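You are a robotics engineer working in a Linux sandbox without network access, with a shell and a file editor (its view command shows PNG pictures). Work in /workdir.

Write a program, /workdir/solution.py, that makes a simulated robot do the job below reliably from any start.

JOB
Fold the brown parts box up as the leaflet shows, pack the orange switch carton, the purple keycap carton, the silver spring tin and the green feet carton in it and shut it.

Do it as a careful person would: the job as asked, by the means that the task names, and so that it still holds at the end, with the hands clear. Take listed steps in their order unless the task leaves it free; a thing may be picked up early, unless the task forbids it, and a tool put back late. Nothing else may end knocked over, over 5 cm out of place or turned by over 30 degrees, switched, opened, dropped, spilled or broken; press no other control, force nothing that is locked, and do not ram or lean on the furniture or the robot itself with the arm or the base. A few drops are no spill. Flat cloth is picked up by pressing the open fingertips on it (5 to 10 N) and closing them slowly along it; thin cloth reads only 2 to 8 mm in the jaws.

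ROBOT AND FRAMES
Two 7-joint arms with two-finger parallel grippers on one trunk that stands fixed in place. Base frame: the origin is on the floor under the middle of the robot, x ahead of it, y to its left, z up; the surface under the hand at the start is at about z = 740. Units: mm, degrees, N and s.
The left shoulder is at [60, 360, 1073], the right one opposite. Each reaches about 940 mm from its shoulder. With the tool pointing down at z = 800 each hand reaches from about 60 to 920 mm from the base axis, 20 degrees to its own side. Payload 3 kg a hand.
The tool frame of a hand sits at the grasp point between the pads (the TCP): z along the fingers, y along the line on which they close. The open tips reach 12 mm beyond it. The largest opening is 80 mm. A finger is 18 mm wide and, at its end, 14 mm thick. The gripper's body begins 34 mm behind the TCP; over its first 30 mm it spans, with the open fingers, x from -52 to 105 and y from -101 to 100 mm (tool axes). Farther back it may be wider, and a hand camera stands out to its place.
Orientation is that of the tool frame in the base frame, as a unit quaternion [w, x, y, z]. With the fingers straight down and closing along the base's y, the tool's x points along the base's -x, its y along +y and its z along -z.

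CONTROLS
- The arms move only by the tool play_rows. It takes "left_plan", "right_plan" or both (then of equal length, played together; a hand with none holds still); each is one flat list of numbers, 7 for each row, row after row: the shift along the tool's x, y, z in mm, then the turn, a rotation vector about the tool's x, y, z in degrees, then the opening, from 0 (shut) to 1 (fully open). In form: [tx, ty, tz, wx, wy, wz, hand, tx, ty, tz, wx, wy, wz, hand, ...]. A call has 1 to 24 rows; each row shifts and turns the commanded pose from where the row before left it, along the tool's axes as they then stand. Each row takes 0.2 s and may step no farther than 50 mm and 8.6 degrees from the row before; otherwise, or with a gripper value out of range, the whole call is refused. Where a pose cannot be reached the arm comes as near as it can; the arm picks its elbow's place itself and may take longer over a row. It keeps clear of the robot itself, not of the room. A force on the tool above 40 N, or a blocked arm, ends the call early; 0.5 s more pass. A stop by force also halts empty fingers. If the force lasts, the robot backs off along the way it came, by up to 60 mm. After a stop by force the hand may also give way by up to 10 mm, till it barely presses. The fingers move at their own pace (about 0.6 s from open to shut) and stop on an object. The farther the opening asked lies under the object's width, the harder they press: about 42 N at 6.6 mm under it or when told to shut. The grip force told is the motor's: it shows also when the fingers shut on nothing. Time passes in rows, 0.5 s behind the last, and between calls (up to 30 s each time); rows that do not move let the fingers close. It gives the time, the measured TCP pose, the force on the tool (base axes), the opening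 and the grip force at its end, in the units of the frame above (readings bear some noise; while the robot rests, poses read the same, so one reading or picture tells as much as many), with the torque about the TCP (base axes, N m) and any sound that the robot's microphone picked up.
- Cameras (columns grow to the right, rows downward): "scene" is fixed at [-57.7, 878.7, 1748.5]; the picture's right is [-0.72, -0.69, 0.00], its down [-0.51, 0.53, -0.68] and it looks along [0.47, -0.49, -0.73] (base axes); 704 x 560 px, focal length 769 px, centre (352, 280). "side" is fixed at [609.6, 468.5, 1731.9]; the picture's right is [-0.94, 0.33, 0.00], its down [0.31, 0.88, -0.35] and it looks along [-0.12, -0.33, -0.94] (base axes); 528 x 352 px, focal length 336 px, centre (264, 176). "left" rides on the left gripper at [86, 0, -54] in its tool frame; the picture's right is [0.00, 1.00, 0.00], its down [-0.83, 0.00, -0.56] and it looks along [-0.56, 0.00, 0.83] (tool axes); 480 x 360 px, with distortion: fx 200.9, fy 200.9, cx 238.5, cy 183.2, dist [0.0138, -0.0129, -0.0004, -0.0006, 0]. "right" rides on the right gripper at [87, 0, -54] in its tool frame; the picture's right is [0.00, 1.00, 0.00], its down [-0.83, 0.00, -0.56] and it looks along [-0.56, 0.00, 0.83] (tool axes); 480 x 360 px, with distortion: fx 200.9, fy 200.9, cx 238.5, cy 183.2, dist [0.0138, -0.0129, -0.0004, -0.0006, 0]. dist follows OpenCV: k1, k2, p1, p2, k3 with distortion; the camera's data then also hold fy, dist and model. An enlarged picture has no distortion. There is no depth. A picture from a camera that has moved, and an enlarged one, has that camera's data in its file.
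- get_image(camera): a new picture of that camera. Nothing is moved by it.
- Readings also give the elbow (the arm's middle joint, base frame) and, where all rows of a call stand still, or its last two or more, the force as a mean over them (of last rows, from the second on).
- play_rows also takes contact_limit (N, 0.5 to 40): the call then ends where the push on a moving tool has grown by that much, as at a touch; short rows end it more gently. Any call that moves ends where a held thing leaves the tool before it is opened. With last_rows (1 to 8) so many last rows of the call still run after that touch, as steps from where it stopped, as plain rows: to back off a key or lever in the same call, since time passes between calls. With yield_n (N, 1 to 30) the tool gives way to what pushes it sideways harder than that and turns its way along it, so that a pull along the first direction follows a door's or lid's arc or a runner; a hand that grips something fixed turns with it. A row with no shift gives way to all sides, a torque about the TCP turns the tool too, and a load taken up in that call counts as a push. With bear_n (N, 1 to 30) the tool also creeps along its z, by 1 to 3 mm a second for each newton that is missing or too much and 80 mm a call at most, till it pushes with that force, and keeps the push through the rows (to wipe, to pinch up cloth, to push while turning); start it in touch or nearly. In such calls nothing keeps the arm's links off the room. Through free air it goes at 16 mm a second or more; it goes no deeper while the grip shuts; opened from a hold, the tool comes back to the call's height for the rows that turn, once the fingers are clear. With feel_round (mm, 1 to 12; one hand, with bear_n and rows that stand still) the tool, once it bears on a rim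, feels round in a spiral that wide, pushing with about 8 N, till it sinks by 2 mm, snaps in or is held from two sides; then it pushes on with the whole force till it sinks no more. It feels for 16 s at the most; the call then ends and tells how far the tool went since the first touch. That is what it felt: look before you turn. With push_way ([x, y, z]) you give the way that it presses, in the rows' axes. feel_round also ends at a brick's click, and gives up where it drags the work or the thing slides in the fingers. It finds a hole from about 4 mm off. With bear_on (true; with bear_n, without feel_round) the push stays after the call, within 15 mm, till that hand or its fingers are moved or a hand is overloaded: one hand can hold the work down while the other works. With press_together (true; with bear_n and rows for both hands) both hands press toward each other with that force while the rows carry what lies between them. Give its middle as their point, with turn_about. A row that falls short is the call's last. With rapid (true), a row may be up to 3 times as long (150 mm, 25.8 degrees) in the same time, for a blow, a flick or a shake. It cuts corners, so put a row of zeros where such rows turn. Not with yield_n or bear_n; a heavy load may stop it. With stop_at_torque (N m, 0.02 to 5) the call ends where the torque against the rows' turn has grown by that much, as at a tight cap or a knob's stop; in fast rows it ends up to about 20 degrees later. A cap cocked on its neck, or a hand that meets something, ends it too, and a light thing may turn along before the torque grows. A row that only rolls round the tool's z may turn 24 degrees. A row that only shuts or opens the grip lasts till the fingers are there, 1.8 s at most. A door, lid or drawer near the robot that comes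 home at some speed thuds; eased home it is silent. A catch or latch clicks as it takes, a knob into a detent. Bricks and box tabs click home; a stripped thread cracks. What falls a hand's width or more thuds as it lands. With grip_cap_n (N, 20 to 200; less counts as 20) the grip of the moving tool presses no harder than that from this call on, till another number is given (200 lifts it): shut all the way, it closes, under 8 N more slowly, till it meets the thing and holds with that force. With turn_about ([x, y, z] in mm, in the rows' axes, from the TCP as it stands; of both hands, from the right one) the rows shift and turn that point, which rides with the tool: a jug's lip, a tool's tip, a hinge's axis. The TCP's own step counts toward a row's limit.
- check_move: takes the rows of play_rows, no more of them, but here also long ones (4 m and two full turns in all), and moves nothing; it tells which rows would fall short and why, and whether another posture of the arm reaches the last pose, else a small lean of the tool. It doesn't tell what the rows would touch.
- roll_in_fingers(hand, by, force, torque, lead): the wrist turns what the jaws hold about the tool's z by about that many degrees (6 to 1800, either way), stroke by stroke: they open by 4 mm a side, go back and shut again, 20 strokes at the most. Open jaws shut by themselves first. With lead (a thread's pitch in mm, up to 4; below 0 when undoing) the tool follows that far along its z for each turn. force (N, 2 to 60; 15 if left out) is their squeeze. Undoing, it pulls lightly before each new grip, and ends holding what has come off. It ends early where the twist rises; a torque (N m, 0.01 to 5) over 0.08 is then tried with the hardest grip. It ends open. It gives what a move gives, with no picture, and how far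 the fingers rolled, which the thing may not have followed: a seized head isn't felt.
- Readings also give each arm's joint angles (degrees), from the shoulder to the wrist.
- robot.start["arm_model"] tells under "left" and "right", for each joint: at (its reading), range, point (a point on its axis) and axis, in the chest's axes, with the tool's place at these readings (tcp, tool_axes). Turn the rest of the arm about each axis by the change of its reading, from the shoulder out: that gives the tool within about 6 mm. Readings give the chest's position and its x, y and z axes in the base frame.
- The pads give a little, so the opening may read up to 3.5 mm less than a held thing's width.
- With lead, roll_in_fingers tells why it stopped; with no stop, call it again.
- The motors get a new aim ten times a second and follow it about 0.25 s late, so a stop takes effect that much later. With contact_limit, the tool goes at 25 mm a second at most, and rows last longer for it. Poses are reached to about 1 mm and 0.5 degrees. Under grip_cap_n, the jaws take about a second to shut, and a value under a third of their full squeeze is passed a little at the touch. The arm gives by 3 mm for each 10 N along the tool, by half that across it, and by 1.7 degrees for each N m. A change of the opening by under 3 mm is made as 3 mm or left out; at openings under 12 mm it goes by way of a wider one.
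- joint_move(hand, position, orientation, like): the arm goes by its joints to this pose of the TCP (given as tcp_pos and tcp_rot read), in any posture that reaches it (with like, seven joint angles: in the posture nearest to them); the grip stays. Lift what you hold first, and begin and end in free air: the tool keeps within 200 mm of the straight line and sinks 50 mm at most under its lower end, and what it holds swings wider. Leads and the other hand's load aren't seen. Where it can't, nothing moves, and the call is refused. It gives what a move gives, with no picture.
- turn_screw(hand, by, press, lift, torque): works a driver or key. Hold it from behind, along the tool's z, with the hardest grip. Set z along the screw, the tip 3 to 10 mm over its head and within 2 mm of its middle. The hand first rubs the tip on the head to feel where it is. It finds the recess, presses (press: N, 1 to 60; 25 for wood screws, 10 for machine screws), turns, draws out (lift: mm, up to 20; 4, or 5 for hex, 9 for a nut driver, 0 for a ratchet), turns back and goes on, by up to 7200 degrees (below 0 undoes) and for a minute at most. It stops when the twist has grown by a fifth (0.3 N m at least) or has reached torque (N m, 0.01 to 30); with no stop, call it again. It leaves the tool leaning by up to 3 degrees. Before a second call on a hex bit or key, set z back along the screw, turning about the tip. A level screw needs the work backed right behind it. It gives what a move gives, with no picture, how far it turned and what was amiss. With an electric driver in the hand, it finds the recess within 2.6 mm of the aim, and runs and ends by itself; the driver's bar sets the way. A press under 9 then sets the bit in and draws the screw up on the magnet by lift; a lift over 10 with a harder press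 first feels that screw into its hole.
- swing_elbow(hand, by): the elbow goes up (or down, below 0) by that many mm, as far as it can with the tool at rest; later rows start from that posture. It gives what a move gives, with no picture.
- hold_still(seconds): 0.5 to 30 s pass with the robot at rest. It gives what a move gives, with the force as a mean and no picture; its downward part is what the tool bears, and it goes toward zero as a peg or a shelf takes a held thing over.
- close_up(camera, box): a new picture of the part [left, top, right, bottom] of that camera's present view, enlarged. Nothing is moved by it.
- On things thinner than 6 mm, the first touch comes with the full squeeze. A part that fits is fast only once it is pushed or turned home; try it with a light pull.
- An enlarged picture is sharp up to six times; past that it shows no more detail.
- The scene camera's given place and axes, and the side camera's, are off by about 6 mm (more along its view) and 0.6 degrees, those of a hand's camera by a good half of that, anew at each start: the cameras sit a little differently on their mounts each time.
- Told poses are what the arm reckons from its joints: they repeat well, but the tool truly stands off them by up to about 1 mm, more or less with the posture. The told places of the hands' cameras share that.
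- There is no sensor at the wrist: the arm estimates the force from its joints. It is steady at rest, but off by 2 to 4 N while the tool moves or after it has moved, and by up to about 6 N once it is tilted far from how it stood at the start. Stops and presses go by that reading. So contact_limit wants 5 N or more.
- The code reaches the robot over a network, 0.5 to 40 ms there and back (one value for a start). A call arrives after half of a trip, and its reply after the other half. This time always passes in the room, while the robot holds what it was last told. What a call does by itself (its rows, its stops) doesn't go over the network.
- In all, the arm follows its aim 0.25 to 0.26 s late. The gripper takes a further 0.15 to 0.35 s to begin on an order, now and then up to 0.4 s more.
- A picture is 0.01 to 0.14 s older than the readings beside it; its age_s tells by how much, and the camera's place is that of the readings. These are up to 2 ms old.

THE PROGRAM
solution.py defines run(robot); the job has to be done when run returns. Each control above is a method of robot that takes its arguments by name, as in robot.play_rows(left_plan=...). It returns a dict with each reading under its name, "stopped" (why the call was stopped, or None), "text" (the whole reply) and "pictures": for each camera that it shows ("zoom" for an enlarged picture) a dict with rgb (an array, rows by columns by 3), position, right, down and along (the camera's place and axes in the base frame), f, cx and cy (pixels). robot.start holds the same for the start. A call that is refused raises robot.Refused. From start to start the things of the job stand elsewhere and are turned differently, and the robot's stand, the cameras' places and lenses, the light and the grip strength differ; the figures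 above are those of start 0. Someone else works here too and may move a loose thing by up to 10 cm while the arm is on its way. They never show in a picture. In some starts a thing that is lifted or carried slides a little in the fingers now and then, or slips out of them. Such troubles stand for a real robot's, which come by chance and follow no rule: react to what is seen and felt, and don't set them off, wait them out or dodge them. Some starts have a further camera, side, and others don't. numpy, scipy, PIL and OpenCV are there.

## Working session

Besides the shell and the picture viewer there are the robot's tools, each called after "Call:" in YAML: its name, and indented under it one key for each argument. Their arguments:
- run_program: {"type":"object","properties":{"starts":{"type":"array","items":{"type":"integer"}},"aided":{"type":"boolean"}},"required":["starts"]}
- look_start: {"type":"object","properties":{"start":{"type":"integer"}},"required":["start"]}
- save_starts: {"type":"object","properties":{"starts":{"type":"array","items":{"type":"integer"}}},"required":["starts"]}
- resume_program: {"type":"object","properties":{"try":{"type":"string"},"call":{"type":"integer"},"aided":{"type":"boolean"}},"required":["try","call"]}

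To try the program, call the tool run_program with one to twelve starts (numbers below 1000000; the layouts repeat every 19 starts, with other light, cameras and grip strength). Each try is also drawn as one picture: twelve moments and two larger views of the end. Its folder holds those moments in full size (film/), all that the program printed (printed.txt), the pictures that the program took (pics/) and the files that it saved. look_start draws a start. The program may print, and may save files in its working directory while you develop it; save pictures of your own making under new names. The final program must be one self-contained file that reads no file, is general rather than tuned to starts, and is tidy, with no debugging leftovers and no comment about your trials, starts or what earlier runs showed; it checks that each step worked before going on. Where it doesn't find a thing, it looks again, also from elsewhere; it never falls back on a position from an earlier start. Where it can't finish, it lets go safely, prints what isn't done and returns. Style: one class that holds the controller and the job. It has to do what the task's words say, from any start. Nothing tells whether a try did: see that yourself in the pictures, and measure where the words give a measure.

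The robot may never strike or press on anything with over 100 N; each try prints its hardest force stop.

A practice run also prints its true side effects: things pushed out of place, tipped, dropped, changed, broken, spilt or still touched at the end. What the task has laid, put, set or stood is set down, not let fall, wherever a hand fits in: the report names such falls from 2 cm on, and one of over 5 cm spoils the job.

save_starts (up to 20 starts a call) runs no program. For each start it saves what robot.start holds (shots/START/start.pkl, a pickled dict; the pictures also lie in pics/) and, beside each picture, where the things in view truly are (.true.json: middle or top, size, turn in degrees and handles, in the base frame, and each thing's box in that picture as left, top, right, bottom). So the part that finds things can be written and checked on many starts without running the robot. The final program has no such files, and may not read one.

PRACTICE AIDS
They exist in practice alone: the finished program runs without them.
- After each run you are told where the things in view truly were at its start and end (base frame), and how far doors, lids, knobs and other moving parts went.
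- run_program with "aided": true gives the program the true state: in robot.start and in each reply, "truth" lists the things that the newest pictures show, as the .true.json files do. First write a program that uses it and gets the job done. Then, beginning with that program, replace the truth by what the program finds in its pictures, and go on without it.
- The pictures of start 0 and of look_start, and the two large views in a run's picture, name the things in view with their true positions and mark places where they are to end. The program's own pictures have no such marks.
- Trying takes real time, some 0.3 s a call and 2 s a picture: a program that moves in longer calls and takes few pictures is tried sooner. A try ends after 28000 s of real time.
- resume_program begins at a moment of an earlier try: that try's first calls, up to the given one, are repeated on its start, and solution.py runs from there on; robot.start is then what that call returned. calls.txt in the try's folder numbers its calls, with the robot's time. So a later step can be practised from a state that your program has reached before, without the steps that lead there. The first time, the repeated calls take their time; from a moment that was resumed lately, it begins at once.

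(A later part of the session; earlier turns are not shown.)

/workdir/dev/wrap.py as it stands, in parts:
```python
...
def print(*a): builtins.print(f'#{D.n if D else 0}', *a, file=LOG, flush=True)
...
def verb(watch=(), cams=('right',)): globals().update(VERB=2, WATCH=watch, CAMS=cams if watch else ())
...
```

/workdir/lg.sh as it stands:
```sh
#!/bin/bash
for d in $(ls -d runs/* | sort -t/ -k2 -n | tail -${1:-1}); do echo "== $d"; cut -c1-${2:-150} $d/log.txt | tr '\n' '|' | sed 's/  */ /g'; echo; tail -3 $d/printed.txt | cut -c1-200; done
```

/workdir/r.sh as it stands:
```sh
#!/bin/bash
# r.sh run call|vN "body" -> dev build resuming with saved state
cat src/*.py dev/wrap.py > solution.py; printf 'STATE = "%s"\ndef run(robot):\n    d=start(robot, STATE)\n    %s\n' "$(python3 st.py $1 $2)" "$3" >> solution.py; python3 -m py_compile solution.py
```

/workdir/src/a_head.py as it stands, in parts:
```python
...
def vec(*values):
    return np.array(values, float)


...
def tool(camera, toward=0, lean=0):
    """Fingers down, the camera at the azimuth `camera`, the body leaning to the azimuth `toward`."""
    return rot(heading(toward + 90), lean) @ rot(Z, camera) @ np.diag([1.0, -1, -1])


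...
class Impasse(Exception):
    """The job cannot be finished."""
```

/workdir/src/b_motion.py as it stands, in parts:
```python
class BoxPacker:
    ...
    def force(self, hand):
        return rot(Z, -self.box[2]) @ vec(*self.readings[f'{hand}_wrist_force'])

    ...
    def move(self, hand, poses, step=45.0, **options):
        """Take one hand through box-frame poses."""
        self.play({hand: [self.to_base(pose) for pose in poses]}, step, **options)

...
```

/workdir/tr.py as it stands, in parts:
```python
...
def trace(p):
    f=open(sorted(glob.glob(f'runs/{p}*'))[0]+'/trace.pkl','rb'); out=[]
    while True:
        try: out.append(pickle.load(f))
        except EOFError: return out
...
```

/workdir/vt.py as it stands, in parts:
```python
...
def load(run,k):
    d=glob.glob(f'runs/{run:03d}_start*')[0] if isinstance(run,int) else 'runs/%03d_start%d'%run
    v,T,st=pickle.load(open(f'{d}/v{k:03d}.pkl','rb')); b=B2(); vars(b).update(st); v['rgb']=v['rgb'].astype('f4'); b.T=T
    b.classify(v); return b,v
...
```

Call:
run_program:
  starts: [0,2,3,5,9,10]
  aided: true

```text
start 0: the program ran to its end; ended at 557 s after 322 calls; force stops 3, the hardest at 44 N; side effects: none; picture: runs/083_start0/film.png
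truly, at the start (base frame, mm): brown parts box middle [546.0, 277.0, 741.0], turned -4.0 degrees; orange switch carton middle [519.0, -182.0, 754.0], turned 157.0 degrees; brown parts box inside top [546.0, 278.0, 743.0], turned -4.0 degrees; purple keycap carton middle [467.0, -73.0, 753.0], turned 150.0 degrees; silver spring tin middle [557.0, -116.0, 753.0], turned 154.0 degrees; green feet carton middle [429.0, -139.0, 753.0], turned 160.0 degrees; brown parts box front wall middle [540.0, 191.0, 741.0], turned to -0.0 degrees (shut 90.0, open 0.0); brown parts box wall top middle [538.0, 163.0, 741.0], turned to -0.0 degrees (shut 90.0, open 0.0); brown parts box left side middle [425.0, 285.0, 741.0], turned to 0.0 degrees (shut 90.0, open 0.0); brown parts box inner wall middle [536.0, 135.0, 741.0], turned to -0.0 degrees (shut 90.0, open 0.0); brown parts box left front ear middle [419.0, 198.0, 741.0], turned to -0.0 degrees (shut 90.0, open 0.0); brown parts box back wall middle [552.0, 363.0, 741.0], turned to -0.0 degrees (shut 90.0, open 0.0); brown parts box right side middle [667.0, 268.0, 741.0], turned to 0.0 degrees (shut 90.0, open 0.0); brown parts box right front ear middle [660.0, 181.0, 741.0], turned to -0.0 degrees (shut 90.0, open 0.0); brown parts box left back ear middle [431.0, 371.0, 741.0], turned to 0.0 degrees (shut 90.0, open 0.0); brown parts box right back ear middle [673.0, 353.0, 741.0], turned to 0.0 degrees (shut 90.0, open 0.0)
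truly, at the end (base frame, mm): brown parts box middle [542.0, 201.0, 742.0], turned -84.0 degrees; orange switch carton middle [519.0, -182.0, 754.0], turned 157.0 degrees; brown parts box inside top [543.0, 202.0, 743.0], turned -84.0 degrees; purple keycap carton middle [467.0, -73.0, 753.0], turned 150.0 degrees; silver spring tin middle [557.0, -116.0, 753.0], turned 154.0 degrees; green feet carton middle [429.0, -139.0, 753.0], turned 160.0 degrees; brown parts box right side middle [552.0, 102.0, 766.0], turned to 82.2 degrees (shut 90.0, open 0.0); brown parts box left side middle [531.0, 300.0, 766.0], turned to 82.9 degrees (shut 90.0, open 0.0); brown parts box left back ear middle [595.0, 280.0, 769.0], turned to 84.7 degrees (shut 90.0, open 0.0); brown parts box right back ear middle [610.0, 136.0, 770.0], turned to 85.0 degrees (shut 90.0, open 0.0); brown parts box right front ear middle [489.0, 125.0, 770.0], turned to 85.6 degrees (shut 90.0, open 0.0); brown parts box left front ear middle [474.0, 265.0, 769.0], turned to 85.8 degrees (shut 90.0, open 0.0); brown parts box left lid wing middle [699.0, 329.0, 742.0], turned to 0.5 degrees (shut 90.0, open 0.0); brown parts box inner wall middle [473.0, 194.0, 797.0], turned to 56.4 degrees (shut 90.0, open 0.0); blue order tray middle [495.0, -129.0, 746.0], turned 154.0 degrees; brown parts box right lid wing middle [722.0, 110.0, 742.0], turned to 0.2 degrees (shut 90.0, open 0.0)
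truly, parts that move: brown parts box front wall turns from 90 (shut) to 0 (open) degrees: -0 at the start, -0 to 91.1 on the way, 51.4 at the end; brown parts box wall top turns from 90 (shut) to 0 (open) degrees: -0 at the start, -0 to 93 on the way, 47.6 at the end; brown parts box left side turns from 90 (shut) to 0 (open) degrees: 0 at the start, 0 to 140 on the way, 82.9 at the end; brown parts box inner wall turns from 90 (shut) to 0 (open) degrees: -0 at the start, -0 to 109.4 on the way, 56.4 at the end; brown parts box left front ear turns from 90 (shut) to 0 (open) degrees: -0 at the start, -11.3 to 144.9 on the way, 85.8 at the end; brown parts box back wall turns from 90 (shut) to 0 (open) degrees: -0 at the start, -1 to 0.8 on the way, -0 at the end; brown parts box right side turns from 90 (shut) to 0 (open) degrees: 0 at the start, 0 to 138.8 on the way, 82.2 at the end; brown parts box right front ear turns from 90 (shut) to 0 (open) degrees: -0 at the start, -8.9 to 144.7 on the way, 85.6 at the end

start 2: the program ran to its end; ended at 141 s after 97 calls; force stops 0; side effects: none; picture: runs/083_start2/film.png
truly, at the start (base frame, mm): brown parts box middle [544.0, 262.0, 741.0], turned -35.0 degrees; orange switch carton middle [584.0, -211.0, 754.0], turned 143.0 degrees; brown parts box inside top [545.0, 263.0, 743.0], turned -35.0 degrees; purple keycap carton middle [561.0, -91.0, 753.0], turned 136.0 degrees; silver spring tin middle [637.0, -156.0, 753.0], turned 140.0 degrees; green feet carton middle [508.0, -146.0, 753.0], turned 146.0 degrees; brown parts box front wall middle [494.0, 191.0, 741.0], turned to -0.0 degrees (shut 90.0, open 0.0); brown parts box wall top middle [478.0, 168.0, 741.0], turned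 to -0.0 degrees (shut 90.0, open 0.0); brown parts box inner wall middle [463.0, 146.0, 741.0], turned to -0.0 degrees (shut 90.0, open 0.0); brown parts box left front ear middle [394.0, 259.0, 741.0], turned to -0.0 degrees (shut 90.0, open 0.0); brown parts box right front ear middle [593.0, 121.0, 741.0], turned to -0.0 degrees (shut 90.0, open 0.0); brown parts box left side middle [444.0, 331.0, 741.0], turned to 0.0 degrees (shut 90.0, open 0.0); brown parts box right side middle [643.0, 192.0, 741.0], turned to 0.0 degrees (shut 90.0, open 0.0); brown parts box back wall middle [593.0, 333.0, 741.0], turned to -0.0 degrees (shut 90.0, open 0.0); brown parts box left back ear middle [494.0, 401.0, 741.0], turned to 0.0 degrees (shut 90.0, open 0.0); blue order tray middle [574.0, -153.0, 746.0], turned 140.0 degrees
truly, at the end (base frame, mm): brown parts box middle [545.0, 260.0, 741.0], turned -35.0 degrees; orange switch carton middle [584.0, -211.0, 754.0], turned 143.0 degrees; brown parts box inside top [546.0, 262.0, 743.0], turned -35.0 degrees; purple keycap carton middle [561.0, -91.0, 753.0], turned 136.0 degrees; silver spring tin middle [637.0, -156.0, 753.0], turned 140.0 degrees; green feet carton middle [508.0, -146.0, 753.0], turned 146.0 degrees; brown parts box left side middle [455.0, 325.0, 762.0], turned to 54.2 degrees (shut 90.0, open 0.0); brown parts box left back ear middle [504.0, 394.0, 761.0], turned to 0.1 degrees (shut 90.0, open 0.0); brown parts box right front ear middle [593.0, 119.0, 742.0], turned to 0.0 degrees (shut 90.0, open 0.0); brown parts box left front ear middle [404.0, 253.0, 761.0], turned to 0.0 degrees (shut 90.0, open 0.0); brown parts box back wall middle [595.0, 331.0, 741.0], turned to 0.0 degrees (shut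 90.0, open 0.0); brown parts box front wall middle [495.0, 190.0, 742.0], turned to 0.0 degrees (shut 90.0, open 0.0); brown parts box wall top middle [479.0, 167.0, 742.0], turned to -0.0 degrees (shut 90.0, open 0.0); brown parts box inner wall middle [463.0, 145.0, 742.0], turned to -0.0 degrees (shut 90.0, open 0.0); brown parts box right side middle [644.0, 190.0, 742.0], turned to 0.2 degrees (shut 90.0, open 0.0); brown parts box left lid wing middle [554.0, 463.0, 742.0], turned to 0.0 degrees (shut 90.0, open 0.0)
truly, parts that move: brown parts box front wall turns from 90 (shut) to 0 (open) degrees: -0 at the start, -0 to -0 on the way, 0 at the end; brown parts box wall top turns from 90 (shut) to 0 (open) degrees: -0 at the start, -0 to -0 on the way, -0 at the end; brown parts box inner wall turns from 90 (shut) to 0 (open) degrees: -0 at the start, -0 to -0 on the way, -0 at the end; brown parts box left front ear turns from 90 (shut) to 0 (open) degrees: -0 at the start, -0 to -0 on the way, 0 at the end; brown parts box right front ear turns from 90 (shut) to 0 (open) degrees: -0 at the start, -0 to -0 on the way, 0 at the end; brown parts box left side turns from 90 (shut) to 0 (open) degrees: 0 at the start, 0 to 102.6 on the way, 54.2 at the end; brown parts box right side turns from 90 (shut) to 0 (open) degrees: 0 at the start, 0 to 0.2 on the way, 0.2 at the end; brown parts box back wall turns from 90 (shut) to 0 (open) degrees: -0 at the start, -0 to 0.1 on the way, 0 at the end

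start 3: the program ran to its end; ended at 1012 s after 602 calls; force stops 1, the hardest at 40 N; side effects: none; picture: runs/083_start3/film.png
truly, at the start (base frame, mm): brown parts box middle [557.0, 257.0, 741.0], turned -7.0 degrees; orange switch carton middle [426.0, -258.0, 754.0], turned 150.0 degrees; brown parts box inside top [557.0, 259.0, 743.0], turned -7.0 degrees; purple keycap carton middle [388.0, -143.0, 753.0], turned 143.0 degrees; silver spring tin middle [472.0, -197.0, 753.0], turned 147.0 degrees; green feet carton middle [343.0, -204.0, 753.0], turned 153.0 degrees; brown parts box front wall middle [547.0, 171.0, 741.0], turned to -0.0 degrees (shut 90.0, open 0.0); brown parts box back wall middle [567.0, 343.0, 741.0], turned to -0.0 degrees (shut 90.0, open 0.0); brown parts box wall top middle [543.0, 144.0, 741.0], turned to -0.0 degrees (shut 90.0, open 0.0); brown parts box left side middle [436.0, 271.0, 741.0], turned to 0.0 degrees (shut 90.0, open 0.0); brown parts box right side middle [677.0, 243.0, 741.0], turned to 0.0 degrees (shut 90.0, open 0.0); brown parts box inner wall middle [540.0, 116.0, 741.0], turned to -0.0 degrees (shut 90.0, open 0.0); brown parts box left back ear middle [446.0, 356.0, 741.0], turned to 0.0 degrees (shut 90.0, open 0.0); brown parts box left front ear middle [426.0, 184.0, 741.0], turned to -0.0 degrees (shut 90.0, open 0.0); brown parts box right back ear middle [687.0, 328.0, 741.0], turned to 0.0 degrees (shut 90.0, open 0.0); brown parts box right front ear middle [667.0, 156.0, 741.0], turned to -0.0 degrees (shut 90.0, open 0.0)
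truly, at the end (base frame, mm): brown parts box middle [502.0, 146.0, 741.0], turned -24.0 degrees; orange switch carton middle [515.0, 170.0, 753.0], turned -25.0 degrees; brown parts box inside top [503.0, 147.0, 743.0], turned -24.0 degrees; purple keycap carton middle [494.0, 127.0, 752.0], turned 155.0 degrees; silver spring tin middle [558.0, 118.0, 752.0], turned -148.0 degrees; green feet carton middle [445.0, 173.0, 752.0], turned 65.0 degrees; brown parts box wall top middle [478.0, 92.0, 791.0], turned to 80.9 degrees (shut 90.0, open 0.0); brown parts box right front ear middle [539.0, 65.0, 766.0], turned to 89.6 degrees (shut 90.0, open 0.0); brown parts box front wall middle [477.0, 89.0, 766.0], turned to 89.5 degrees (shut 90.0, open 0.0); brown parts box inner wall middle [479.0, 96.0, 767.0], turned to 98.2 degrees (shut 90.0, open 0.0); brown parts box lid flap middle [481.0, 100.0, 766.0], turned to 85.0 degrees (shut 90.0, open 0.0); brown parts box lid middle [505.0, 152.0, 788.0], turned to 94.7 degrees (shut 90.0, open 0.0); brown parts box right lid wing middle [588.0, 112.0, 770.0], turned to 90.6 degrees (shut 90.0, open 0.0); brown parts box right side middle [590.0, 106.0, 766.0], turned to 89.7 degrees (shut 90.0, open 0.0); brown parts box left front ear middle [417.0, 120.0, 766.0], turned to 89.6 degrees (shut 90.0, open 0.0); brown parts box left back ear middle [463.0, 228.0, 766.0], turned to 89.4 degrees (shut 90.0, open 0.0)
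truly, parts that move: brown parts box front wall turns from 90 (shut) to 0 (open) degrees: -0 at the start, -0 to 91.2 on the way, 89.5 at the end; brown parts box back wall turns from 90 (shut) to 0 (open) degrees: -0 at the start, -1.1 to 90.5 on the way, 87.6 at the end; brown parts box wall top turns from 90 (shut) to 0 (open) degrees: -0 at the start, -0 to 92.2 on the way, 80.9 at the end; brown parts box left side turns from 90 (shut) to 0 (open) degrees: 0 at the start, 0 to 140.8 on the way, 89.7 at the end; brown parts box right side turns from 90 (shut) to 0 (open) degrees: 0 at the start, 0 to 138.2 on the way, 89.7 at the end; brown parts box inner wall turns from 90 (shut) to 0 (open) degrees: -0 at the start, -0 to 109.4 on the way, 98.2 at the end; brown parts box left back ear turns from 90 (shut) to 0 (open) degrees: 0 at the start, -12.9 to 144.6 on the way, 89.4 at the end; brown parts box left front ear turns from 90 (shut) to 0 (open) degrees: -0 at the start, -12.9 to 145 on the way, 89.6 at the end

start 5: the program ran to its end; ended at 107 s after 89 calls; force stops 0; side effects: none; picture: runs/083_start5/film.png
truly, at the start (base frame, mm): brown parts box middle [642.0, 201.0, 741.0], turned -47.0 degrees; orange switch carton middle [608.0, -155.0, 754.0], turned -15.0 degrees; brown parts box inside top [643.0, 203.0, 743.0], turned -47.0 degrees; purple keycap carton middle [675.0, -257.0, 753.0], turned -22.0 degrees; silver spring tin middle [580.0, -226.0, 753.0], turned -18.0 degrees; green feet carton middle [703.0, -186.0, 753.0], turned -12.0 degrees; blue order tray middle [639.0, -205.0, 746.0], turned -18.0 degrees; brown parts box front wall middle [578.0, 143.0, 741.0], turned to -0.0 degrees (shut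 90.0, open 0.0); brown parts box left side middle [559.0, 290.0, 741.0], turned to 0.0 degrees (shut 90.0, open 0.0); brown parts box wall top middle [558.0, 124.0, 741.0], turned to -0.0 degrees (shut 90.0, open 0.0); brown parts box back wall middle [705.0, 260.0, 741.0], turned to -0.0 degrees (shut 90.0, open 0.0); brown parts box left front ear middle [495.0, 231.0, 741.0], turned to -0.0 degrees (shut 90.0, open 0.0); brown parts box inner wall middle [538.0, 105.0, 741.0], turned to -0.0 degrees (shut 90.0, open 0.0); brown parts box left back ear middle [622.0, 348.0, 741.0], turned to 0.0 degrees (shut 90.0, open 0.0); brown parts box right side middle [724.0, 113.0, 741.0], turned to 0.0 degrees (shut 90.0, open 0.0); brown parts box right front ear middle [660.0, 53.0, 741.0], turned to -0.0 degrees (shut 90.0, open 0.0)
truly, at the end (base frame, mm): brown parts box middle [642.0, 201.0, 741.0], turned -47.0 degrees; orange switch carton middle [608.0, -155.0, 754.0], turned -15.0 degrees; brown parts box inside top [643.0, 203.0, 743.0], turned -47.0 degrees; purple keycap carton middle [675.0, -257.0, 753.0], turned -22.0 degrees; silver spring tin middle [580.0, -226.0, 753.0], turned -18.0 degrees; green feet carton middle [703.0, -186.0, 753.0], turned -12.0 degrees; brown parts box right front ear middle [660.0, 53.0, 741.0], turned to -0.0 degrees (shut 90.0, open 0.0); brown parts box left back ear middle [622.0, 348.0, 741.0], turned to 0.0 degrees (shut 90.0, open 0.0); brown parts box left lid wing middle [691.0, 398.0, 741.0], turned to 0.0 degrees (shut 90.0, open 0.0); brown parts box wall top middle [558.0, 124.0, 741.0], turned to -0.0 degrees (shut 90.0, open 0.0); brown parts box inner wall middle [538.0, 105.0, 741.0], turned to -0.0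 degrees (shut 90.0, open 0.0); brown parts box front wall middle [578.0, 143.0, 741.0], turned to -0.0 degrees (shut 90.0, open 0.0); brown parts box right side middle [724.0, 113.0, 741.0], turned to 0.0 degrees (shut 90.0, open 0.0); brown parts box left side middle [559.0, 290.0, 741.0], turned to 0.0 degrees (shut 90.0, open 0.0); brown parts box lid middle [764.0, 315.0, 741.0], turned to -0.0 degrees (shut 90.0, open 0.0); brown parts box back wall middle [705.0, 260.0, 741.0], turned to -0.0 degrees (shut 90.0, open 0.0)
truly, parts that move: brown parts box front wall turns from 90 (shut) to 0 (open) degrees: -0 at the start, -0 to -0 on the way, -0 at the end; brown parts box left side turns from 90 (shut) to 0 (open) degrees: 0 at the start, 0 to 0 on the way, 0 at the end; brown parts box wall top turns from 90 (shut) to 0 (open) degrees: -0 at the start, -0 to -0 on the way, -0 at the end; brown parts box back wall turns from 90 (shut) to 0 (open) degrees: -0 at the start, -0 to -0 on the way, -0 at the end; brown parts box left front ear turns from 90 (shut) to 0 (open) degrees: -0 at the start, -0 to -0 on the way, -0 at the end; brown parts box inner wall turns from 90 (shut) to 0 (open) degrees: -0 at the start, -0 to -0 on the way, -0 at the end; brown parts box left back ear turns from 90 (shut) to 0 (open) degrees: 0 at the start, 0 to 0 on the way, 0 at the end; brown parts box right side turns from 90 (shut) to 0 (open) degrees: 0 at the start, 0 to 0 on the way, 0 at the end

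start 9: the program ran to its end; ended at 866 s after 532 calls; force stops 0; side effects: none; picture: runs/083_start9/film.png
truly, at the start (base frame, mm): brown parts box middle [470.0, 262.0, 741.0], turned -133.0 degrees; orange switch carton middle [456.0, -127.0, 754.0], turned -45.0 degrees; brown parts box inside top [471.0, 261.0, 743.0], turned -133.0 degrees; purple keycap carton middle [464.0, -248.0, 753.0], turned -52.0 degrees; silver spring tin middle [397.0, -174.0, 753.0], turned -48.0 degrees; green feet carton middle [523.0, -201.0, 753.0], turned -42.0 degrees; brown parts box left lid wing middle [669.0, 225.0, 741.0], turned to 0.0 degrees (shut 90.0, open 0.0); brown parts box left back ear middle [615.0, 291.0, 741.0], turned to 0.0 degrees (shut 90.0, open 0.0); blue order tray middle [458.0, -186.0, 746.0], turned -48.0 degrees; brown parts box lid middle [591.0, 147.0, 741.0], turned to -0.0 degrees (shut 90.0, open 0.0); brown parts box back wall middle [532.0, 203.0, 741.0], turned to -0.0 degrees (shut 90.0, open 0.0); brown parts box left side middle [553.0, 350.0, 741.0], turned to 0.0 degrees (shut 90.0, open 0.0); brown parts box lid flap middle [647.0, 95.0, 741.0], turned to 0.0 degrees (shut 90.0, open 0.0); parts box leaflet middle [905.0, 132.0, 873.0], turned -88.0 degrees; brown parts box left front ear middle [489.0, 410.0, 741.0], turned to -0.0 degrees (shut 90.0, open 0.0); brown parts box right lid wing middle [518.0, 65.0, 741.0], turned to 0.0 degrees (shut 90.0, open 0.0)
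truly, at the end (base frame, mm): brown parts box middle [503.0, 145.0, 741.0], turned -23.0 degrees; orange switch carton middle [514.0, 169.0, 753.0], turned 157.0 degrees; brown parts box inside top [504.0, 146.0, 743.0], turned -23.0 degrees; silver spring tin middle [561.0, 119.0, 752.0], turned 19.0 degrees; brown parts box wall top middle [480.0, 91.0, 791.0], turned to 85.2 degrees (shut 90.0, open 0.0); brown parts box right front ear middle [542.0, 65.0, 766.0], turned to 89.6 degrees (shut 90.0, open 0.0); brown parts box front wall middle [479.0, 88.0, 766.0], turned to 89.4 degrees (shut 90.0, open 0.0); brown parts box lid flap middle [483.0, 99.0, 770.0], turned to 86.9 degrees (shut 90.0, open 0.0); brown parts box inner wall middle [482.0, 95.0, 767.0], turned to 94.0 degrees (shut 90.0, open 0.0); brown parts box lid middle [506.0, 151.0, 790.0], turned to 92.7 degrees (shut 90.0, open 0.0); brown parts box right lid wing middle [589.0, 113.0, 772.0], turned to 91.0 degrees (shut 90.0, open 0.0); brown parts box right side middle [592.0, 107.0, 766.0], turned to 89.5 degrees (shut 90.0, open 0.0); brown parts box left front ear middle [418.0, 118.0, 766.0], turned to 89.6 degrees (shut 90.0, open 0.0); brown parts box left back ear middle [463.0, 226.0, 766.0], turned to 89.4 degrees (shut 90.0, open 0.0); brown parts box back wall middle [528.0, 202.0, 766.0], turned to 87.4 degrees (shut 90.0, open 0.0); brown parts box right back ear middle [590.0, 171.0, 766.0], turned to 89.4 degrees (shut 90.0, open 0.0)
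truly, parts that move: brown parts box left lid wing turns from 90 (shut) to 0 (open) degrees: 0 at the start, 0 to 152.1 on the way, 89.7 at the end; brown parts box left back ear turns from 90 (shut) to 0 (open) degrees: 0 at the start, -11 to 145.3 on the way, 89.4 at the end; brown parts box lid turns from 90 (shut) to 0 (open) degrees: -0 at the start, -0.9 to 93.2 on the way, 92.7 at the end; brown parts box back wall turns from 90 (shut) to 0 (open) degrees: -0 at the start, -1.1 to 90.5 on the way, 87.4 at the end; brown parts box left side turns from 90 (shut) to 0 (open) degrees: 0 at the start, 0 to 139.8 on the way, 89.5 at the end; brown parts box lid flap turns from 90 (shut) to 0 (open) degrees: 0 at the start, 0 to 124.2 on the way, 86.9 at the end; brown parts box left front ear turns from 90 (shut) to 0 (open) degrees: -0 at the start, -11 to 144.8 on the way, 89.6 at the end; brown parts box right lid wing turns from 90 (shut) to 0 (open) degrees: 0 at the start, 0 to 154.5 on the way, 91 at the end

start 10: the program ran to its end; ended at 866 s after 517 calls; force stops 0; side effects: none; picture: runs/083_start10/film.png
truly, at the start (base frame, mm): brown parts box middle [512.0, 193.0, 741.0], turned 0.0 degrees; orange switch carton middle [486.0, -265.0, 754.0], turned -167.0 degrees; brown parts box inside top [512.0, 195.0, 743.0], turned 0.0 degrees; purple keycap carton middle [380.0, -207.0, 753.0], turned -174.0 degrees; silver spring tin middle [478.0, -190.0, 753.0], turned -170.0 degrees; green feet carton middle [388.0, -283.0, 753.0], turned -164.0 degrees; brown parts box front wall middle [512.0, 107.0, 741.0], turned to -0.0 degrees (shut 90.0, open 0.0); brown parts box wall top middle [512.0, 79.0, 741.0],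 turned to -0.0 degrees (shut 90.0, open 0.0); brown parts box inner wall middle [512.0, 52.0, 741.0], turned to -0.0 degrees (shut 90.0, open 0.0); brown parts box left front ear middle [391.0, 105.0, 741.0], turned to -0.0 degrees (shut 90.0, open 0.0); brown parts box right front ear middle [633.0, 106.0, 741.0], turned to -0.0 degrees (shut 90.0, open 0.0); brown parts box left side middle [391.0, 193.0, 741.0], turned to 0.0 degrees (shut 90.0, open 0.0); brown parts box right side middle [633.0, 194.0, 741.0], turned to 0.0 degrees (shut 90.0, open 0.0); brown parts box back wall middle [512.0, 280.0, 741.0], turned to -0.0 degrees (shut 90.0, open 0.0); brown parts box left back ear middle [391.0, 279.0, 741.0], turned to 0.0 degrees (shut 90.0, open 0.0); brown parts box right back ear middle [633.0, 279.0, 741.0], turned to 0.0 degrees (shut 90.0, open 0.0)
truly, at the end (base frame, mm): brown parts box middle [504.0, 145.0, 741.0], turned -24.0 degrees; orange switch carton middle [515.0, 169.0, 753.0], turned 156.0 degrees; purple keycap carton middle [495.0, 127.0, 752.0], turned 156.0 degrees; silver spring tin middle [561.0, 117.0, 752.0], turned -106.0 degrees; green feet carton middle [447.0, 172.0, 752.0], turned 66.0 degrees; brown parts box wall top middle [480.0, 92.0, 791.0], turned to 81.2 degrees (shut 90.0, open 0.0); brown parts box right front ear middle [541.0, 64.0, 766.0], turned to 89.6 degrees (shut 90.0, open 0.0); brown parts box front wall middle [479.0, 89.0, 766.0], turned to 89.5 degrees (shut 90.0, open 0.0); brown parts box inner wall middle [482.0, 95.0, 767.0], turned to 97.8 degrees (shut 90.0, open 0.0); brown parts box lid flap middle [483.0, 99.0, 767.0], turned to 85.4 degrees (shut 90.0, open 0.0); brown parts box lid middle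 [507.0, 152.0, 789.0], turned to 94.3 degrees (shut 90.0, open 0.0); brown parts box right lid wing middle [590.0, 112.0, 771.0], turned to 90.3 degrees (shut 90.0, open 0.0); brown parts box right side middle [592.0, 105.0, 766.0], turned to 89.6 degrees (shut 90.0, open 0.0); brown parts box left back ear middle [465.0, 227.0, 766.0], turned to 89.4 degrees (shut 90.0, open 0.0); brown parts box back wall middle [530.0, 202.0, 766.0], turned to 87.5 degrees (shut 90.0, open 0.0); brown parts box right back ear middle [591.0, 170.0, 766.0], turned to 89.4 degrees (shut 90.0, open 0.0)
truly, parts that move: brown parts box front wall turns from 90 (shut) to 0 (open) degrees: -0 at the start, -0 to 91.1 on the way, 89.5 at the end; brown parts box wall top turns from 90 (shut) to 0 (open) degrees: -0 at the start, -0 to 90.1 on the way, 81.2 at the end; brown parts box inner wall turns from 90 (shut) to 0 (open) degrees: -0 at the start, -0 to 108.7 on the way, 97.8 at the end; brown parts box left front ear turns from 90 (shut) to 0 (open) degrees: -0 at the start, -7.8 to 144.6 on the way, 89.6 at the end; brown parts box right front ear turns from 90 (shut) to 0 (open) degrees: -0 at the start, -10.5 to 145.5 on the way, 89.6 at the end; brown parts box left side turns from 90 (shut) to 0 (open) degrees: 0 at the start, 0 to 138.3 on the way, 89.6 at the end; brown parts box right side turns from 90 (shut) to 0 (open) degrees: 0 at the start, 0 to 139.6 on the way, 89.6 at the end; brown parts box back wall turns from 90 (shut) to 0 (open) degrees: -0 at the start, -1.1 to 90.5 on the way, 87.5 at the end
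```

```bash
cd /workdir; ./lg.sh 6 130
```

```text
== runs/083_start0
#15 v8 survey [546,275,-4] |#15 table 240.0 770.0 -20.0 [ 485. -120.]|#17 KEY [('left hand out of reach, approached as far as the arm can', 'row 5 (row 5: the arm would meet the other arm; short by 20|#17 raise a side: left hand out of reach, approached as far as the arm can row 5 (row 5: the arm would meet the other arm; short b|#28 v10 ras [546,275,-4] |#36 lift l rs 90|#70 v14 ras [547,278,-4] rs=82|#88 v18 stbip [491,199,-89] |#129 v22 rtls [491,199,-89] ls=82|#162 v26 ftlei [491,199,-89] lfe=85 lbe=85|#195 v30 ftrei [492,199,-89] rfe=85 rbe=86|#211 v34 stfw [492,199,-89] fw=0/32|#247 OFF r press_tabs [ 5.1 1.4 14.4] 1.2|#260 v38 ltfw [492,198,-89] fw=30/46 wt=1/76 iw=63/37 ls=84|#269 KEY [('stops so far', '1, the hardest at 44 N'), ('stopped in row 18 (right hand)', 'the force on the tool passed its limit a|#269 lock the front wall: stopped in row 18 (right hand): the force on the tool passed its limit at 44 N (the readings are from af|#280 v42 ltfw [513,199,-87] fw=52 wt=48/68 iw=59/40|#289 KEY [('stopped in row 20 (right hand)', 'the force on the tool passed its limit at 44 N (the readings are from after the stop|#289 lock the front wall: stopped in row 20 (right hand): the force on the tool passed its limit at 44 N (the readings are from af|#300 v46 ltfw [535,202,-84] wt=48/63 iw=58/44|#309 KEY [('stopped in row 15 (right hand)', 'the force on the tool passed its limit at 40 N (the readings are from after the stop|#309 lock the front wall: stopped in row 15 (right hand): the force on the tool passed its limit at 40 N (the readings are from af|#320 v50 ltfw [541,201,-84] wt=48/69 iw=56/35|#322 Stopped: could not lock the front wall. Not done: fold the box, pack the orange switch carton, pack the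 purple keycap carton,|
== runs/083_start10
#15 v8 survey [512,193,0] |#15 table 245.0 770.0 -100.0 [ 415. -225.]|#23 lift r ls 270|#57 v12 ras [514,193,-1] ls=81|#61 appr l v14 [ 1. -3.1 0. ] [379 421]|#74 v16 stbip [488,200,-91] |#116 v20 rtrs [489,200,-90] rs=82|#149 v24 ftlei [489,201,-91] lfe=85 lbe=85|#182 v28 ftrei [489,200,-91] rfe=85 rbe=85|#198 v32 stfw [490,201,-92] fw=30|#217 HEARD click, click|#230 v36 ltfw [491,201,-92] fw=30/90 wt=86/80 iw=93/99 ls=89 rs=89|#247 v40 stbip [456,179,-91] fw=89|#287 v44 rtllw [456,179,-91] llw=92|#328 v48 rtrlw [458,180,-91] rlw=90|#345 v52 stbip [501,150,-25] |#371 v56 ctf [502,150,-26] lid=11 lf=59|#400 v65 ptosc [502,150,-26] bw=8|#429 v74 ptpkc [502,150,-26] |#458 v83 ptsst [502,150,-26] |#487 v92 ptgfc [502,150,-26] |#517 v96 stl [504,145,-25] bw=8/88 lid=94 lf=85|#517 The box is folded, packed and shut.|
== runs/083_start2
#15 v8 survey [543,262,-35] |#15 table 345.0 940.0 -25.0 [ 565. -145.]|#20 KEY [('right hand out of reach, approached as far as the arm can', 'row 2 (row 2: the arm is stretched; short by 23.0 mm and 0|#20 raise a side: right hand out of reach, approached as far as the arm can row 2 (row 2: the arm is stretched; short by 23.0 mm a|#31 v12 ras [543,262,-35] |#39 OFF r pin [-2.4 -2.4 14.1] 0.6|#39 lift l ls 90|#61 OFF r pin [ 1.6 1.3 14.1] 0.4|#64 KEY [('left hand out of reach, approached as far as the arm can', 'row 15 (row 15: the arm would meet the other arm; short by |#64 raise a side: left hand out of reach, approached as far as the arm can row 15 (row 15: the arm would meet the other arm; short|#68 OFF r let_go [ 1.5 0.8 14.5] 0.3|#71 looking at the box: left hand out of reach, approached as far as the arm can row 3 (row 3: joint 6, 7 at its end (1 is at the |#73 while letting go: left hand out of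 reach, approached as far as the arm can row 2 (row 2: joint 6, 7 at its end (1 is at the sh|#74 while letting go: left hand out of reach, approached as far as the arm can row 2 (row 2: joint 6, 7 at its end (1 is at the sh|#78 looking at the box: left hand out of reach, approached as far as the arm can row 1 (row 1: joint 6, 7 at its end (1 is at the |#80 while letting go: left hand out of reach, approached as far as the arm can row 2 (row 2: joint 6, 7 at its end (1 is at the sh|#81 while letting go: left hand out of reach, approached as far as the arm can row 2 (row 2: joint 6, 7 at its end (1 is at the sh|#83 looking at the box: left hand out of reach, approached as far as the arm can row 1 (row 1: joint 6, 7 at its end (1 is at the |#85 while letting go: left hand out of reach, approached as far as the arm can row 2 (row 2: joint 6, 7 at its end (1 is at the sh|#86 while letting go: left hand out of reach, approached as far as the arm can row 2 (row 2: joint 6, 7 at its end (1 is at the sh|#88 looking at the box: left hand out of reach, approached as far as the arm can row 1 (row 1: joint 6, 7 at its end (1 is at the |#90 while letting go: left hand out of reach, approached as far as the arm can row 2 (row 2: joint 6, 7 at its end (1 is at the sh|#91 while letting go: left hand out of reach, approached as far as the arm can row 2 (row 2: joint 6, 7 at its end (1 is at the sh|#93 looking at the box: left hand out of reach, approached as far as the arm can row 1 (row 1: joint 6, 7 at its end (1 is at the |#97 Stopped: the box was lost from sight. Not done: fold the box, pack the orange switch carton, pack the purple keycap carton, pa|
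== runs/083_start3
#15 v8 survey [557,256,-7] |#15 table 245.0 775.0 -85.0 [ 405. -195.]|#17 KEY [('left hand out of reach, approached as far as the arm can', 'row 7 (row 7: the arm would meet the other arm; short by 23|#17 raise a side: left hand out of reach, approached as far as the arm can row 7 (row 7: the arm would meet the other arm; short b|#28 v10 ras [557,256,-7] |#36 lift r ls 270|#41 OFF r lift_edge [-7.6 1.5 -4.6] 0.6|#69 v14 ras [558,254,-7] |#77 lift l rs 90|#110 v18 ras [559,256,-7] ls=7 rs=81|#127 v22 stbip [490,201,-90] |#141 KEY [('stops so far', '1, the hardest at 40 N'), ('stopped in row 3 (right hand)', 'the force on the tool passed its limit at|#141 raise the left side: stopped in row 3 (right hand): the force on the tool passed its limit at 40 N (the readings are from aft|#152 v26 rtls [489,201,-90] ls=19|#160 lift l ls 270|#193 v30 rtls [491,203,-91] ls=83|#226 v34 ftlei [491,202,-91] lfe=85 lbe=85|#259 v38 ftrei [491,201,-91] ls=77 rfe=85 rbe=85|#275 v42 stfw [491,202,-92] fw=30|#302 HEARD click, click|#315 v46 ltfw [490,202,-92] fw=30/90 wt=86/80 iw=93/99 ls=89 rs=89|#332 v50 stbip [455,181,-90] fw=89|#372 v54 rtllw [456,180,-90] llw=91|#413 v58 rtrlw [457,181,-91] rlw=91|#430 v62 stbip [500,150,-25] |#456 v66 ctf [499,149,-26] lid=8 lf=60|#485 v75 ptosc [500,149,-26] bw=10|#514 v84 ptpkc [500,150,-25] |#543 v93 ptsst [500,150,-25] |#572 v102 ptgfc [500,150,-26] |#602 v106 stl [502,145,-25] bw=10/89 lid=95/89 lf=85|#602 The box is folded, packed and shut.|
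== runs/083_start5
#15 v8 survey [641,201,-47] |#15 table 395.0 975.0 -100.0 [ 660. -225.]|#17 KEY [('right hand out of reach, approached as far as the arm can', 'row 10 (row 10: the arm is stretched; short by 7.0 mm and |#17 raise a side: right hand out of reach, approached as far as the arm can row 10 (row 10: the arm is stretched; short by 7.0 mm |#28 v10 ras [642,201,-48] |#30 raise a side: right hand out of reach, approached as far as the arm can row 7 (row 7: the arm is stretched; short by 10.0 mm a|#41 v12 ras [642,202,-48] |#43 raise a side: right hand out of reach, approached as far as the arm can row 7 (row 7: the arm is stretched; short by 10.0 mm a|#54 v14 ras [642,202,-48] |#55 raise a side: right hand out of reach, approached as far as the arm can row 7 (row 7: the arm is stretched; short by 6.0 mm an|#59 while letting go: right hand out of reach, approached as far as the arm can row 4 (row 4: the arm is stretched; short by 10.0 |#64 v16 ras [642,201,-47] |#66 raise a side: right hand out of reach, approached as far as the arm can row 7 (row 7: the arm is stretched; short by 10.0 mm a|#77 v18 ras [642,202,-47] |#78 raise a side: right hand out of reach, approached as far as the arm can row 7 (row 7: the arm is stretched; short by 6.0 mm an|#82 while letting go: right hand out of reach, approached as far as the arm can row 4 (row 4: the arm is stretched; short by 10.0 |#87 v20 ras [642,201,-47] |#89 Stopped: could not raise a side. Not done: fold the box, pack the orange switch carton, pack the purple keycap carton, pack th|
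== runs/083_start9
#15 v8 survey [468,262,-133] |#15 table 245.0 820.0 -55.0 [ 455. -200.]|#23 lift r rs 90|#58 v12 ras [470,264,-133] rs=82|#75 v16 stbip [489,200,-90] |#116 v20 rtls [491,201,-90] ls=82|#149 v24 ftlei [490,200,-89] lfe=85 lbe=86|#182 v28 ftrei [492,200,-88] rfe=84 rbe=86|#198 v32 stfw [490,200,-88] fw=0/32|#213 HEARD click, click|#226 v36 ltfw [491,201,-88] fw=31/90 wt=88/80 iw=91/99 ls=89 rs=89|#243 v40 stbip [456,180,-90] fw=89|#283 v44 rtllw [456,181,-90] llw=90|#323 v48 rtrlw [456,183,-90] rlw=91/98|#340 v52 stbip [501,150,-25] |#366 v56 ctf [501,151,-24] lid=11 lf=59|#395 v65 ptosc [501,151,-24] bw=9|#424 v74 ptpkc [501,152,-24] |#453 v83 ptsst [501,152,-24] |#464 MOVED green [ 523. -201. 753.] [ 450. -187. 753.] -35.0 0|#464 part gre v87 NONE [ 73.7 -13.6 -6.8 -1.4] 11 40 0.0 |#464 pack the green feet carton: the green feet carton has moved|#473 v89 ptgfc [501,152,-24] |#502 v98 ptgfc [501,152,-24] |#532 v102 stl [503,146,-23] bw=9/88 lid=93 lf=87|#532 The box is folded, packed and shut.|
```

```bash
cd /workdir; python3 tr.py 083_start0 219 248 | cut -c1-120; echo; python3 tr.py 083_start3 287 304 | cut -c1-120;  echo; python3 tr.py 083_start10 210 219 | cut -c1-120
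```

```text
#219 lock_front_wall r3 [50 -182 22] lag[-0.6 -0.3 -0.1] w47.6 F[1 0 -1]
#220 lock_front_wall r24 [50 -123 76] lag[-0.5 -0.6 -0.3] w47.3 F[-1 -1 -2]
#221 lock_front_wall r24 [50 -55 64] lag[0.4 -1.7 0.8] w47.3 F[4 -3 1]
#222 lock_front_wall r19 [50 -51 16] lag[-1.1 2.1 3.2] w28.0 F[-0 3 4]
#223 lock_front_wall r6 [50 -53 9] lag[-0 1.5 1.6] w25.2 F[-1 2 4]
#224 lock_front_wall r5 [50 -54 6] lag[-0.2 2.3 4.1] w23.2 F[2 2 8]
#225 press_tabs r5 [50 -58 4] lag[-0.6 1.8 5.8] w9.0 F[4 -0 11]
#226 press_tabs r3 [50 -56 3] lag[-0.6 0.8 4] w26.0 F[3 -1 8]
#227 press_tabs r5 [50 -56 10] lag[0.2 0.4 -0.8] w26.0 F[0 2 -2]
#228 press_tabs r5 [50 -63 10] lag[-0.4 1.7 0.5] w26.6 F[-1 5 -1]
#229 press_tabs r5 [50 -63 1] lag[-1 1.9 5.9] w26.0 F[3 3 11]
#230 press_tabs r3 [50 -63 1] lag[-1.2 2.5 6.3] w16.0 F[-0 5 9]
#231 press_tabs r4 [50 -63 -3] lag[-1.2 2.4 10.2] w15.7 F[3 3 18]
#232 press_tabs r7 [50 -63 10] lag[-0 0.5 -0.1] w26.0 F[1 2 -1]
#233 press_tabs r6 [50 -58 4] lag[0.2 -0.8 4.3] w9.0 F[5 -3 9]
#234 press_tabs r3 [50 -59 3] lag[-0.1 0.1 4.7] w25.8 F[2 -1 10]
#235 press_tabs r5 [50 -59 10] lag[-0.2 -0.1 -0.3] w25.8 F[-0 -0 0]
#236 press_tabs r5 [50 -66 10] lag[-0.4 1.5 0.3] w26.3 F[-0 4 -1]
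#237 press_tabs r6 [50 -66 -1] lag[-0.6 1.4 8.4] w25.8 F[5 -1 16]
#238 press_tabs r3 [50 -66 -1] lag[-0.6 3.4 8.4] w13.7 F[5 4 16]
#239 press_tabs r4 [50 -66 -5] lag[-0.7 3.5 12.4] w13.4 F[8 2 22]
#240 press_tabs r7 [50 -66 10] lag[-0.5 0 -0.2] w26.6 F[-0 0 -1]
#241 press_tabs r7 [50 -58 4] lag[-0.6 -0.3 5.1] w9.0 F[3 -3 10]
#242 press_tabs r3 [50 -58 3] lag[-0.3 1.7 4] w26.0 F[3 1 9]
#243 press_tabs r5 [50 -58 10] lag[-0.1 0.4 0] w26.0 F[-0 3 -1]
#244 press_tabs r5 [50 -65 10] lag[-0.7 1.8 0.5] w26.6 F[-2 5 -1]
#245 press_tabs r7 [50 -65 -3] lag[-1.3 2.2 10] w26.0 F[6 1 20]
#246 press_tabs r3 [50 -65 -3] lag[-1.2 5.1 10.4] w14.8 F[3 5 18]
#247 press_tabs r4 [50 -65 -7] lag[-1.3 5.1 14.4] w14.8 F[6 3 26]
#248 press_tabs r8 [50 -65 10] lag[-0.5 0.7 -0.5] w26.0 F[1 2 -1]

#287 lock_front_wall r6 [50 -53 9] lag[-0.4 1.7 1.6] w25.1 F[-0 2 5]
#288 lock_front_wall r5 [50 -54 6] lag[-0.6 2.1 4] w23.1 F[-1 4 8]
#289 press_tabs r5 [50 -58 4] lag[-0.5 0.7 6] w8.8 F[2 1 14]
#290 press_tabs r3 [50 -57 3] lag[-0.3 0.2 4.1] w25.9 F[1 -1 9]
#291 press_tabs r5 [50 -57 10] lag[0.5 0.3 -0.5] w26.2 F[-1 2 0]
#292 press_tabs r5 [50 -64 10] lag[-0.4 1.5 0.4] w26.6 F[-0 4 2]
#293 press_tabs r5 [50 -64 1] lag[-0.3 1.9 6.1] w26.2 F[3 2 13]
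#294 press_tabs r3 [50 -64 1] lag[-1.1 2.6 6.4] w15.6 F[1 3 15]
#295 press_tabs r4 [50 -64 -3] lag[-1.1 2.5 10.4] w15.4 F[2 2 21]
#296 press_tabs r7 [50 -64 10] lag[0.1 0 -0.4] w25.8 F[0 4 0]
#297 press_tabs r6 [50 -58 4] lag[-0.1 -0.9 3.8] w8.8 F[3 -1 12]
#298 press_tabs r3 [50 -59 3] lag[-0.2 0.1 4.7] w25.9 F[3 -1 12]
#299 press_tabs r5 [50 -59 10] lag[-0.2 -0.3 -0.3] w25.9 F[0 1 2]
#300 press_tabs r5 [50 -66 10] lag[0.3 0.1 -0.4] w25.9 F[-2 1 2]
#301 press_tabs r6 [50 -66 -1] lag[-0.4 1 8.4] w25.9 F[6 -3 19]
#302 press_tabs r3 [50 -66 -1] lag[-0.7 3.8 7.5] w13.7 F[2 4 16] heard:click, click
#303 lock_front_wall r3 [50 -66 -6] lag[-0.9 3.5 11.5] w25.6 F[6 3 25]
#304 lock_front_wall r6 [50 -58 14] lag[0.1 0.3 0.2] w28.6 F[-1 1 1]

#210 lock_front_wall r6 [50 -53 9] lag[0.2 1.3 1.5] w25.4 F[-2 3 4]
#211 lock_front_wall r5 [50 -54 6] lag[-0.2 1 2.8] w22.8 F[-1 1 8]
#212 press_tabs r5 [50 -58 4] lag[-1 -0.5 4.1] w8.9 F[2 0 8]
#213 press_tabs r3 [50 -58 3] lag[-1.1 -0 4.9] w25.9 F[-0 2 10]
#214 press_tabs r5 [50 -58 10] lag[-0.3 -0.7 0.1] w25.9 F[-3 1 -0]
#215 press_tabs r5 [50 -65 10] lag[0 -0.4 -0.2] w26.2 F[-1 3 -1]
#216 press_tabs r5 [50 -65 1] lag[-0.6 0.2 6.8] w25.9 F[1 1 14]
#217 press_tabs r3 [50 -65 1] lag[-0.9 2.6 5.6] w13.7 F[-2 6 10] heard:click, click
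#218 lock_front_wall r4 [50 -65 -5] lag[-1.2 2.3 11.5] w25.7 F[3 3 22]
#219 lock_front_wall r6 [50 -58 14] lag[-0.2 -1.3 -0.3] w28.7 F[-2 0 -0]
```

```bash
cd /workdir; cat > st.py <<'EOF'
import sys,glob,pickle,base64,os
d=sorted(glob.glob(f'runs/{sys.argv[1]}*'))[0]; a=sys.argv[2]
if a[0]=='v':
    k=int(a[1:]); st=pickle.load(open(f'{d}/v{k+1:03d}.pkl','rb'))[2]; st['aim']=pickle.load(open(f'{d}/v{k:03d}.pkl','rb'))[2]['aim']
    st={k:st[k] for k in ('box','angle','mount','white','edge','leaflet','tray','tray_middle','packed','locked','tried','aim')}
else:
    n=max(int(os.path.basename(f)[1:-4]) for f in glob.glob(f'{d}/s[0-9]*.pkl') if int(os.path.basename(f)[1:-4])<=int(a))
    st=pickle.load(open(f'{d}/s{n}.pkl','rb'))
    if n!=int(a):
        from tr import trace
        c=[c for c in trace(sys.argv[1]) if c['n']==int(a)][0]; st.update(aim=c['aim'],box=c['box'])
print(base64.b64encode(pickle.dumps(st)).decode())
EOF
cat > tmp/body.py <<'EOF'
verb(('front wall','wall top','inner wall'),('right',))
    def ft():
        print('   F',d.force('right'), d.readings['right_grip_force'])
    def go(y,z,o,lean=0,step=3):
        R=tool(0,90,lean); d.move('right',[(vec(50,y,z+46)+34*R[:,2],R,o)]*2,step,may_lose=True); ft()
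        if d.clicks: raise Impasse()
    try:
        go(-56.2,10,26); go(-63.2,10,26); go(-63.2,1,26); go(-63.2,1,13); go(-63.2,-4,13)
        for a in (1,2,3,4,2,0,-1,-2,-3,-4,-5,-6): go(-63.2,-4,13,a)
    except Impasse: pass
EOF
./r.sh 083_start0 226 "$(cat tmp/body.py)"
```

```text
(no output)
```

Call:
resume_program:
  try: "083_start0"
  call: 226
  aided: true

```text
start 0: the program ran to its end; ended at 436 s after 34 calls; force stops 0; side effects: parts box front is still touched; parts box inner is still touched; parts box left side is still touched; parts box roll is still touched; picture: runs/084_start0/film.png
truly, at the start (base frame, mm): brown parts box middle [546.0, 277.0, 741.0], turned -4.0 degrees; orange switch carton middle [519.0, -182.0, 754.0], turned 157.0 degrees; brown parts box inside top [546.0, 278.0, 743.0], turned -4.0 degrees; purple keycap carton middle [467.0, -73.0, 753.0], turned 150.0 degrees; silver spring tin middle [557.0, -116.0, 753.0], turned 154.0 degrees; green feet carton middle [429.0, -139.0, 753.0], turned 160.0 degrees; brown parts box front wall middle [540.0, 191.0, 741.0], turned to -0.0 degrees (shut 90.0, open 0.0); brown parts box wall top middle [538.0, 163.0, 741.0], turned to -0.0 degrees (shut 90.0, open 0.0); brown parts box left side middle [425.0, 285.0, 741.0], turned to 0.0 degrees (shut 90.0, open 0.0); brown parts box inner wall middle [536.0, 135.0, 741.0], turned to -0.0 degrees (shut 90.0, open 0.0); brown parts box left front ear middle [419.0, 198.0, 741.0], turned to -0.0 degrees (shut 90.0, open 0.0); brown parts box back wall middle [552.0, 363.0, 741.0], turned to -0.0 degrees (shut 90.0, open 0.0); brown parts box right side middle [667.0, 268.0, 741.0], turned to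 0.0 degrees (shut 90.0, open 0.0); brown parts box right front ear middle [660.0, 181.0, 741.0], turned to -0.0 degrees (shut 90.0, open 0.0); brown parts box left back ear middle [431.0, 371.0, 741.0], turned to 0.0 degrees (shut 90.0, open 0.0); brown parts box right back ear middle [673.0, 353.0, 741.0], turned to 0.0 degrees (shut 90.0, open 0.0)
truly, at the end (base frame, mm): brown parts box middle [489.0, 199.0, 741.0], turned -91.0 degrees; orange switch carton middle [519.0, -182.0, 754.0], turned 157.0 degrees; brown parts box inside top [491.0, 199.0, 743.0], turned -91.0 degrees; purple keycap carton middle [467.0, -73.0, 753.0], turned 150.0 degrees; silver spring tin middle [557.0, -116.0, 753.0], turned 154.0 degrees; green feet carton middle [429.0, -139.0, 753.0], turned 160.0 degrees; brown parts box left side middle [490.0, 297.0, 766.0], turned to 88.3 degrees (shut 90.0, open 0.0); brown parts box right front ear middle [430.0, 132.0, 767.0], turned to 89.6 degrees (shut 90.0, open 0.0); brown parts box front wall middle [428.0, 200.0, 766.0], turned to 89.3 degrees (shut 90.0, open 0.0); brown parts box inner wall middle [437.0, 200.0, 769.0], turned to 102.6 degrees (shut 90.0, open 0.0); brown parts box left back ear middle [551.0, 269.0, 767.0], turned to 84.8 degrees (shut 90.0, open 0.0); brown parts box wall top middle [431.0, 200.0, 792.0], turned to 71.2 degrees (shut 90.0, open 0.0); brown parts box right side middle [488.0, 102.0, 766.0], turned to 88.2 degrees (shut 90.0, open 0.0); brown parts box left front ear middle [432.0, 268.0, 767.0], turned to 89.6 degrees (shut 90.0, open 0.0); brown parts box right back ear middle [549.0, 129.0, 767.0], turned to 85.3 degrees (shut 90.0, open 0.0); brown parts box back wall middle [576.0,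 198.0, 741.0], turned to 0.0 degrees (shut 90.0, open 0.0)
truly, parts that move: brown parts box front wall turns from 90 (shut) to 0 (open) degrees: -0 at the start, -0 to 91.1 on the way, 89.3 at the end; brown parts box wall top turns from 90 (shut) to 0 (open) degrees: -0 at the start, -0 to 93 on the way, 71.2 at the end; brown parts box left side turns from 90 (shut) to 0 (open) degrees: 0 at the start, 0 to 140 on the way, 88.3 at the end; brown parts box inner wall turns from 90 (shut) to 0 (open) degrees: -0 at the start, -0 to 108.5 on the way, 102.6 at the end; brown parts box left front ear turns from 90 (shut) to 0 (open) degrees: -0 at the start, -11.3 to 144.9 on the way, 89.6 at the end; brown parts box back wall turns from 90 (shut) to 0 (open) degrees: -0 at the start, -1 to 0.6 on the way, 0 at the end; brown parts box right side turns from 90 (shut) to 0 (open) degrees: 0 at the start, 0 to 138.8 on the way, 88.2 at the end; brown parts box right front ear turns from 90 (shut) to 0 (open) degrees: -0 at the start, -8.9 to 144.7 on the way, 89.6 at the end
```

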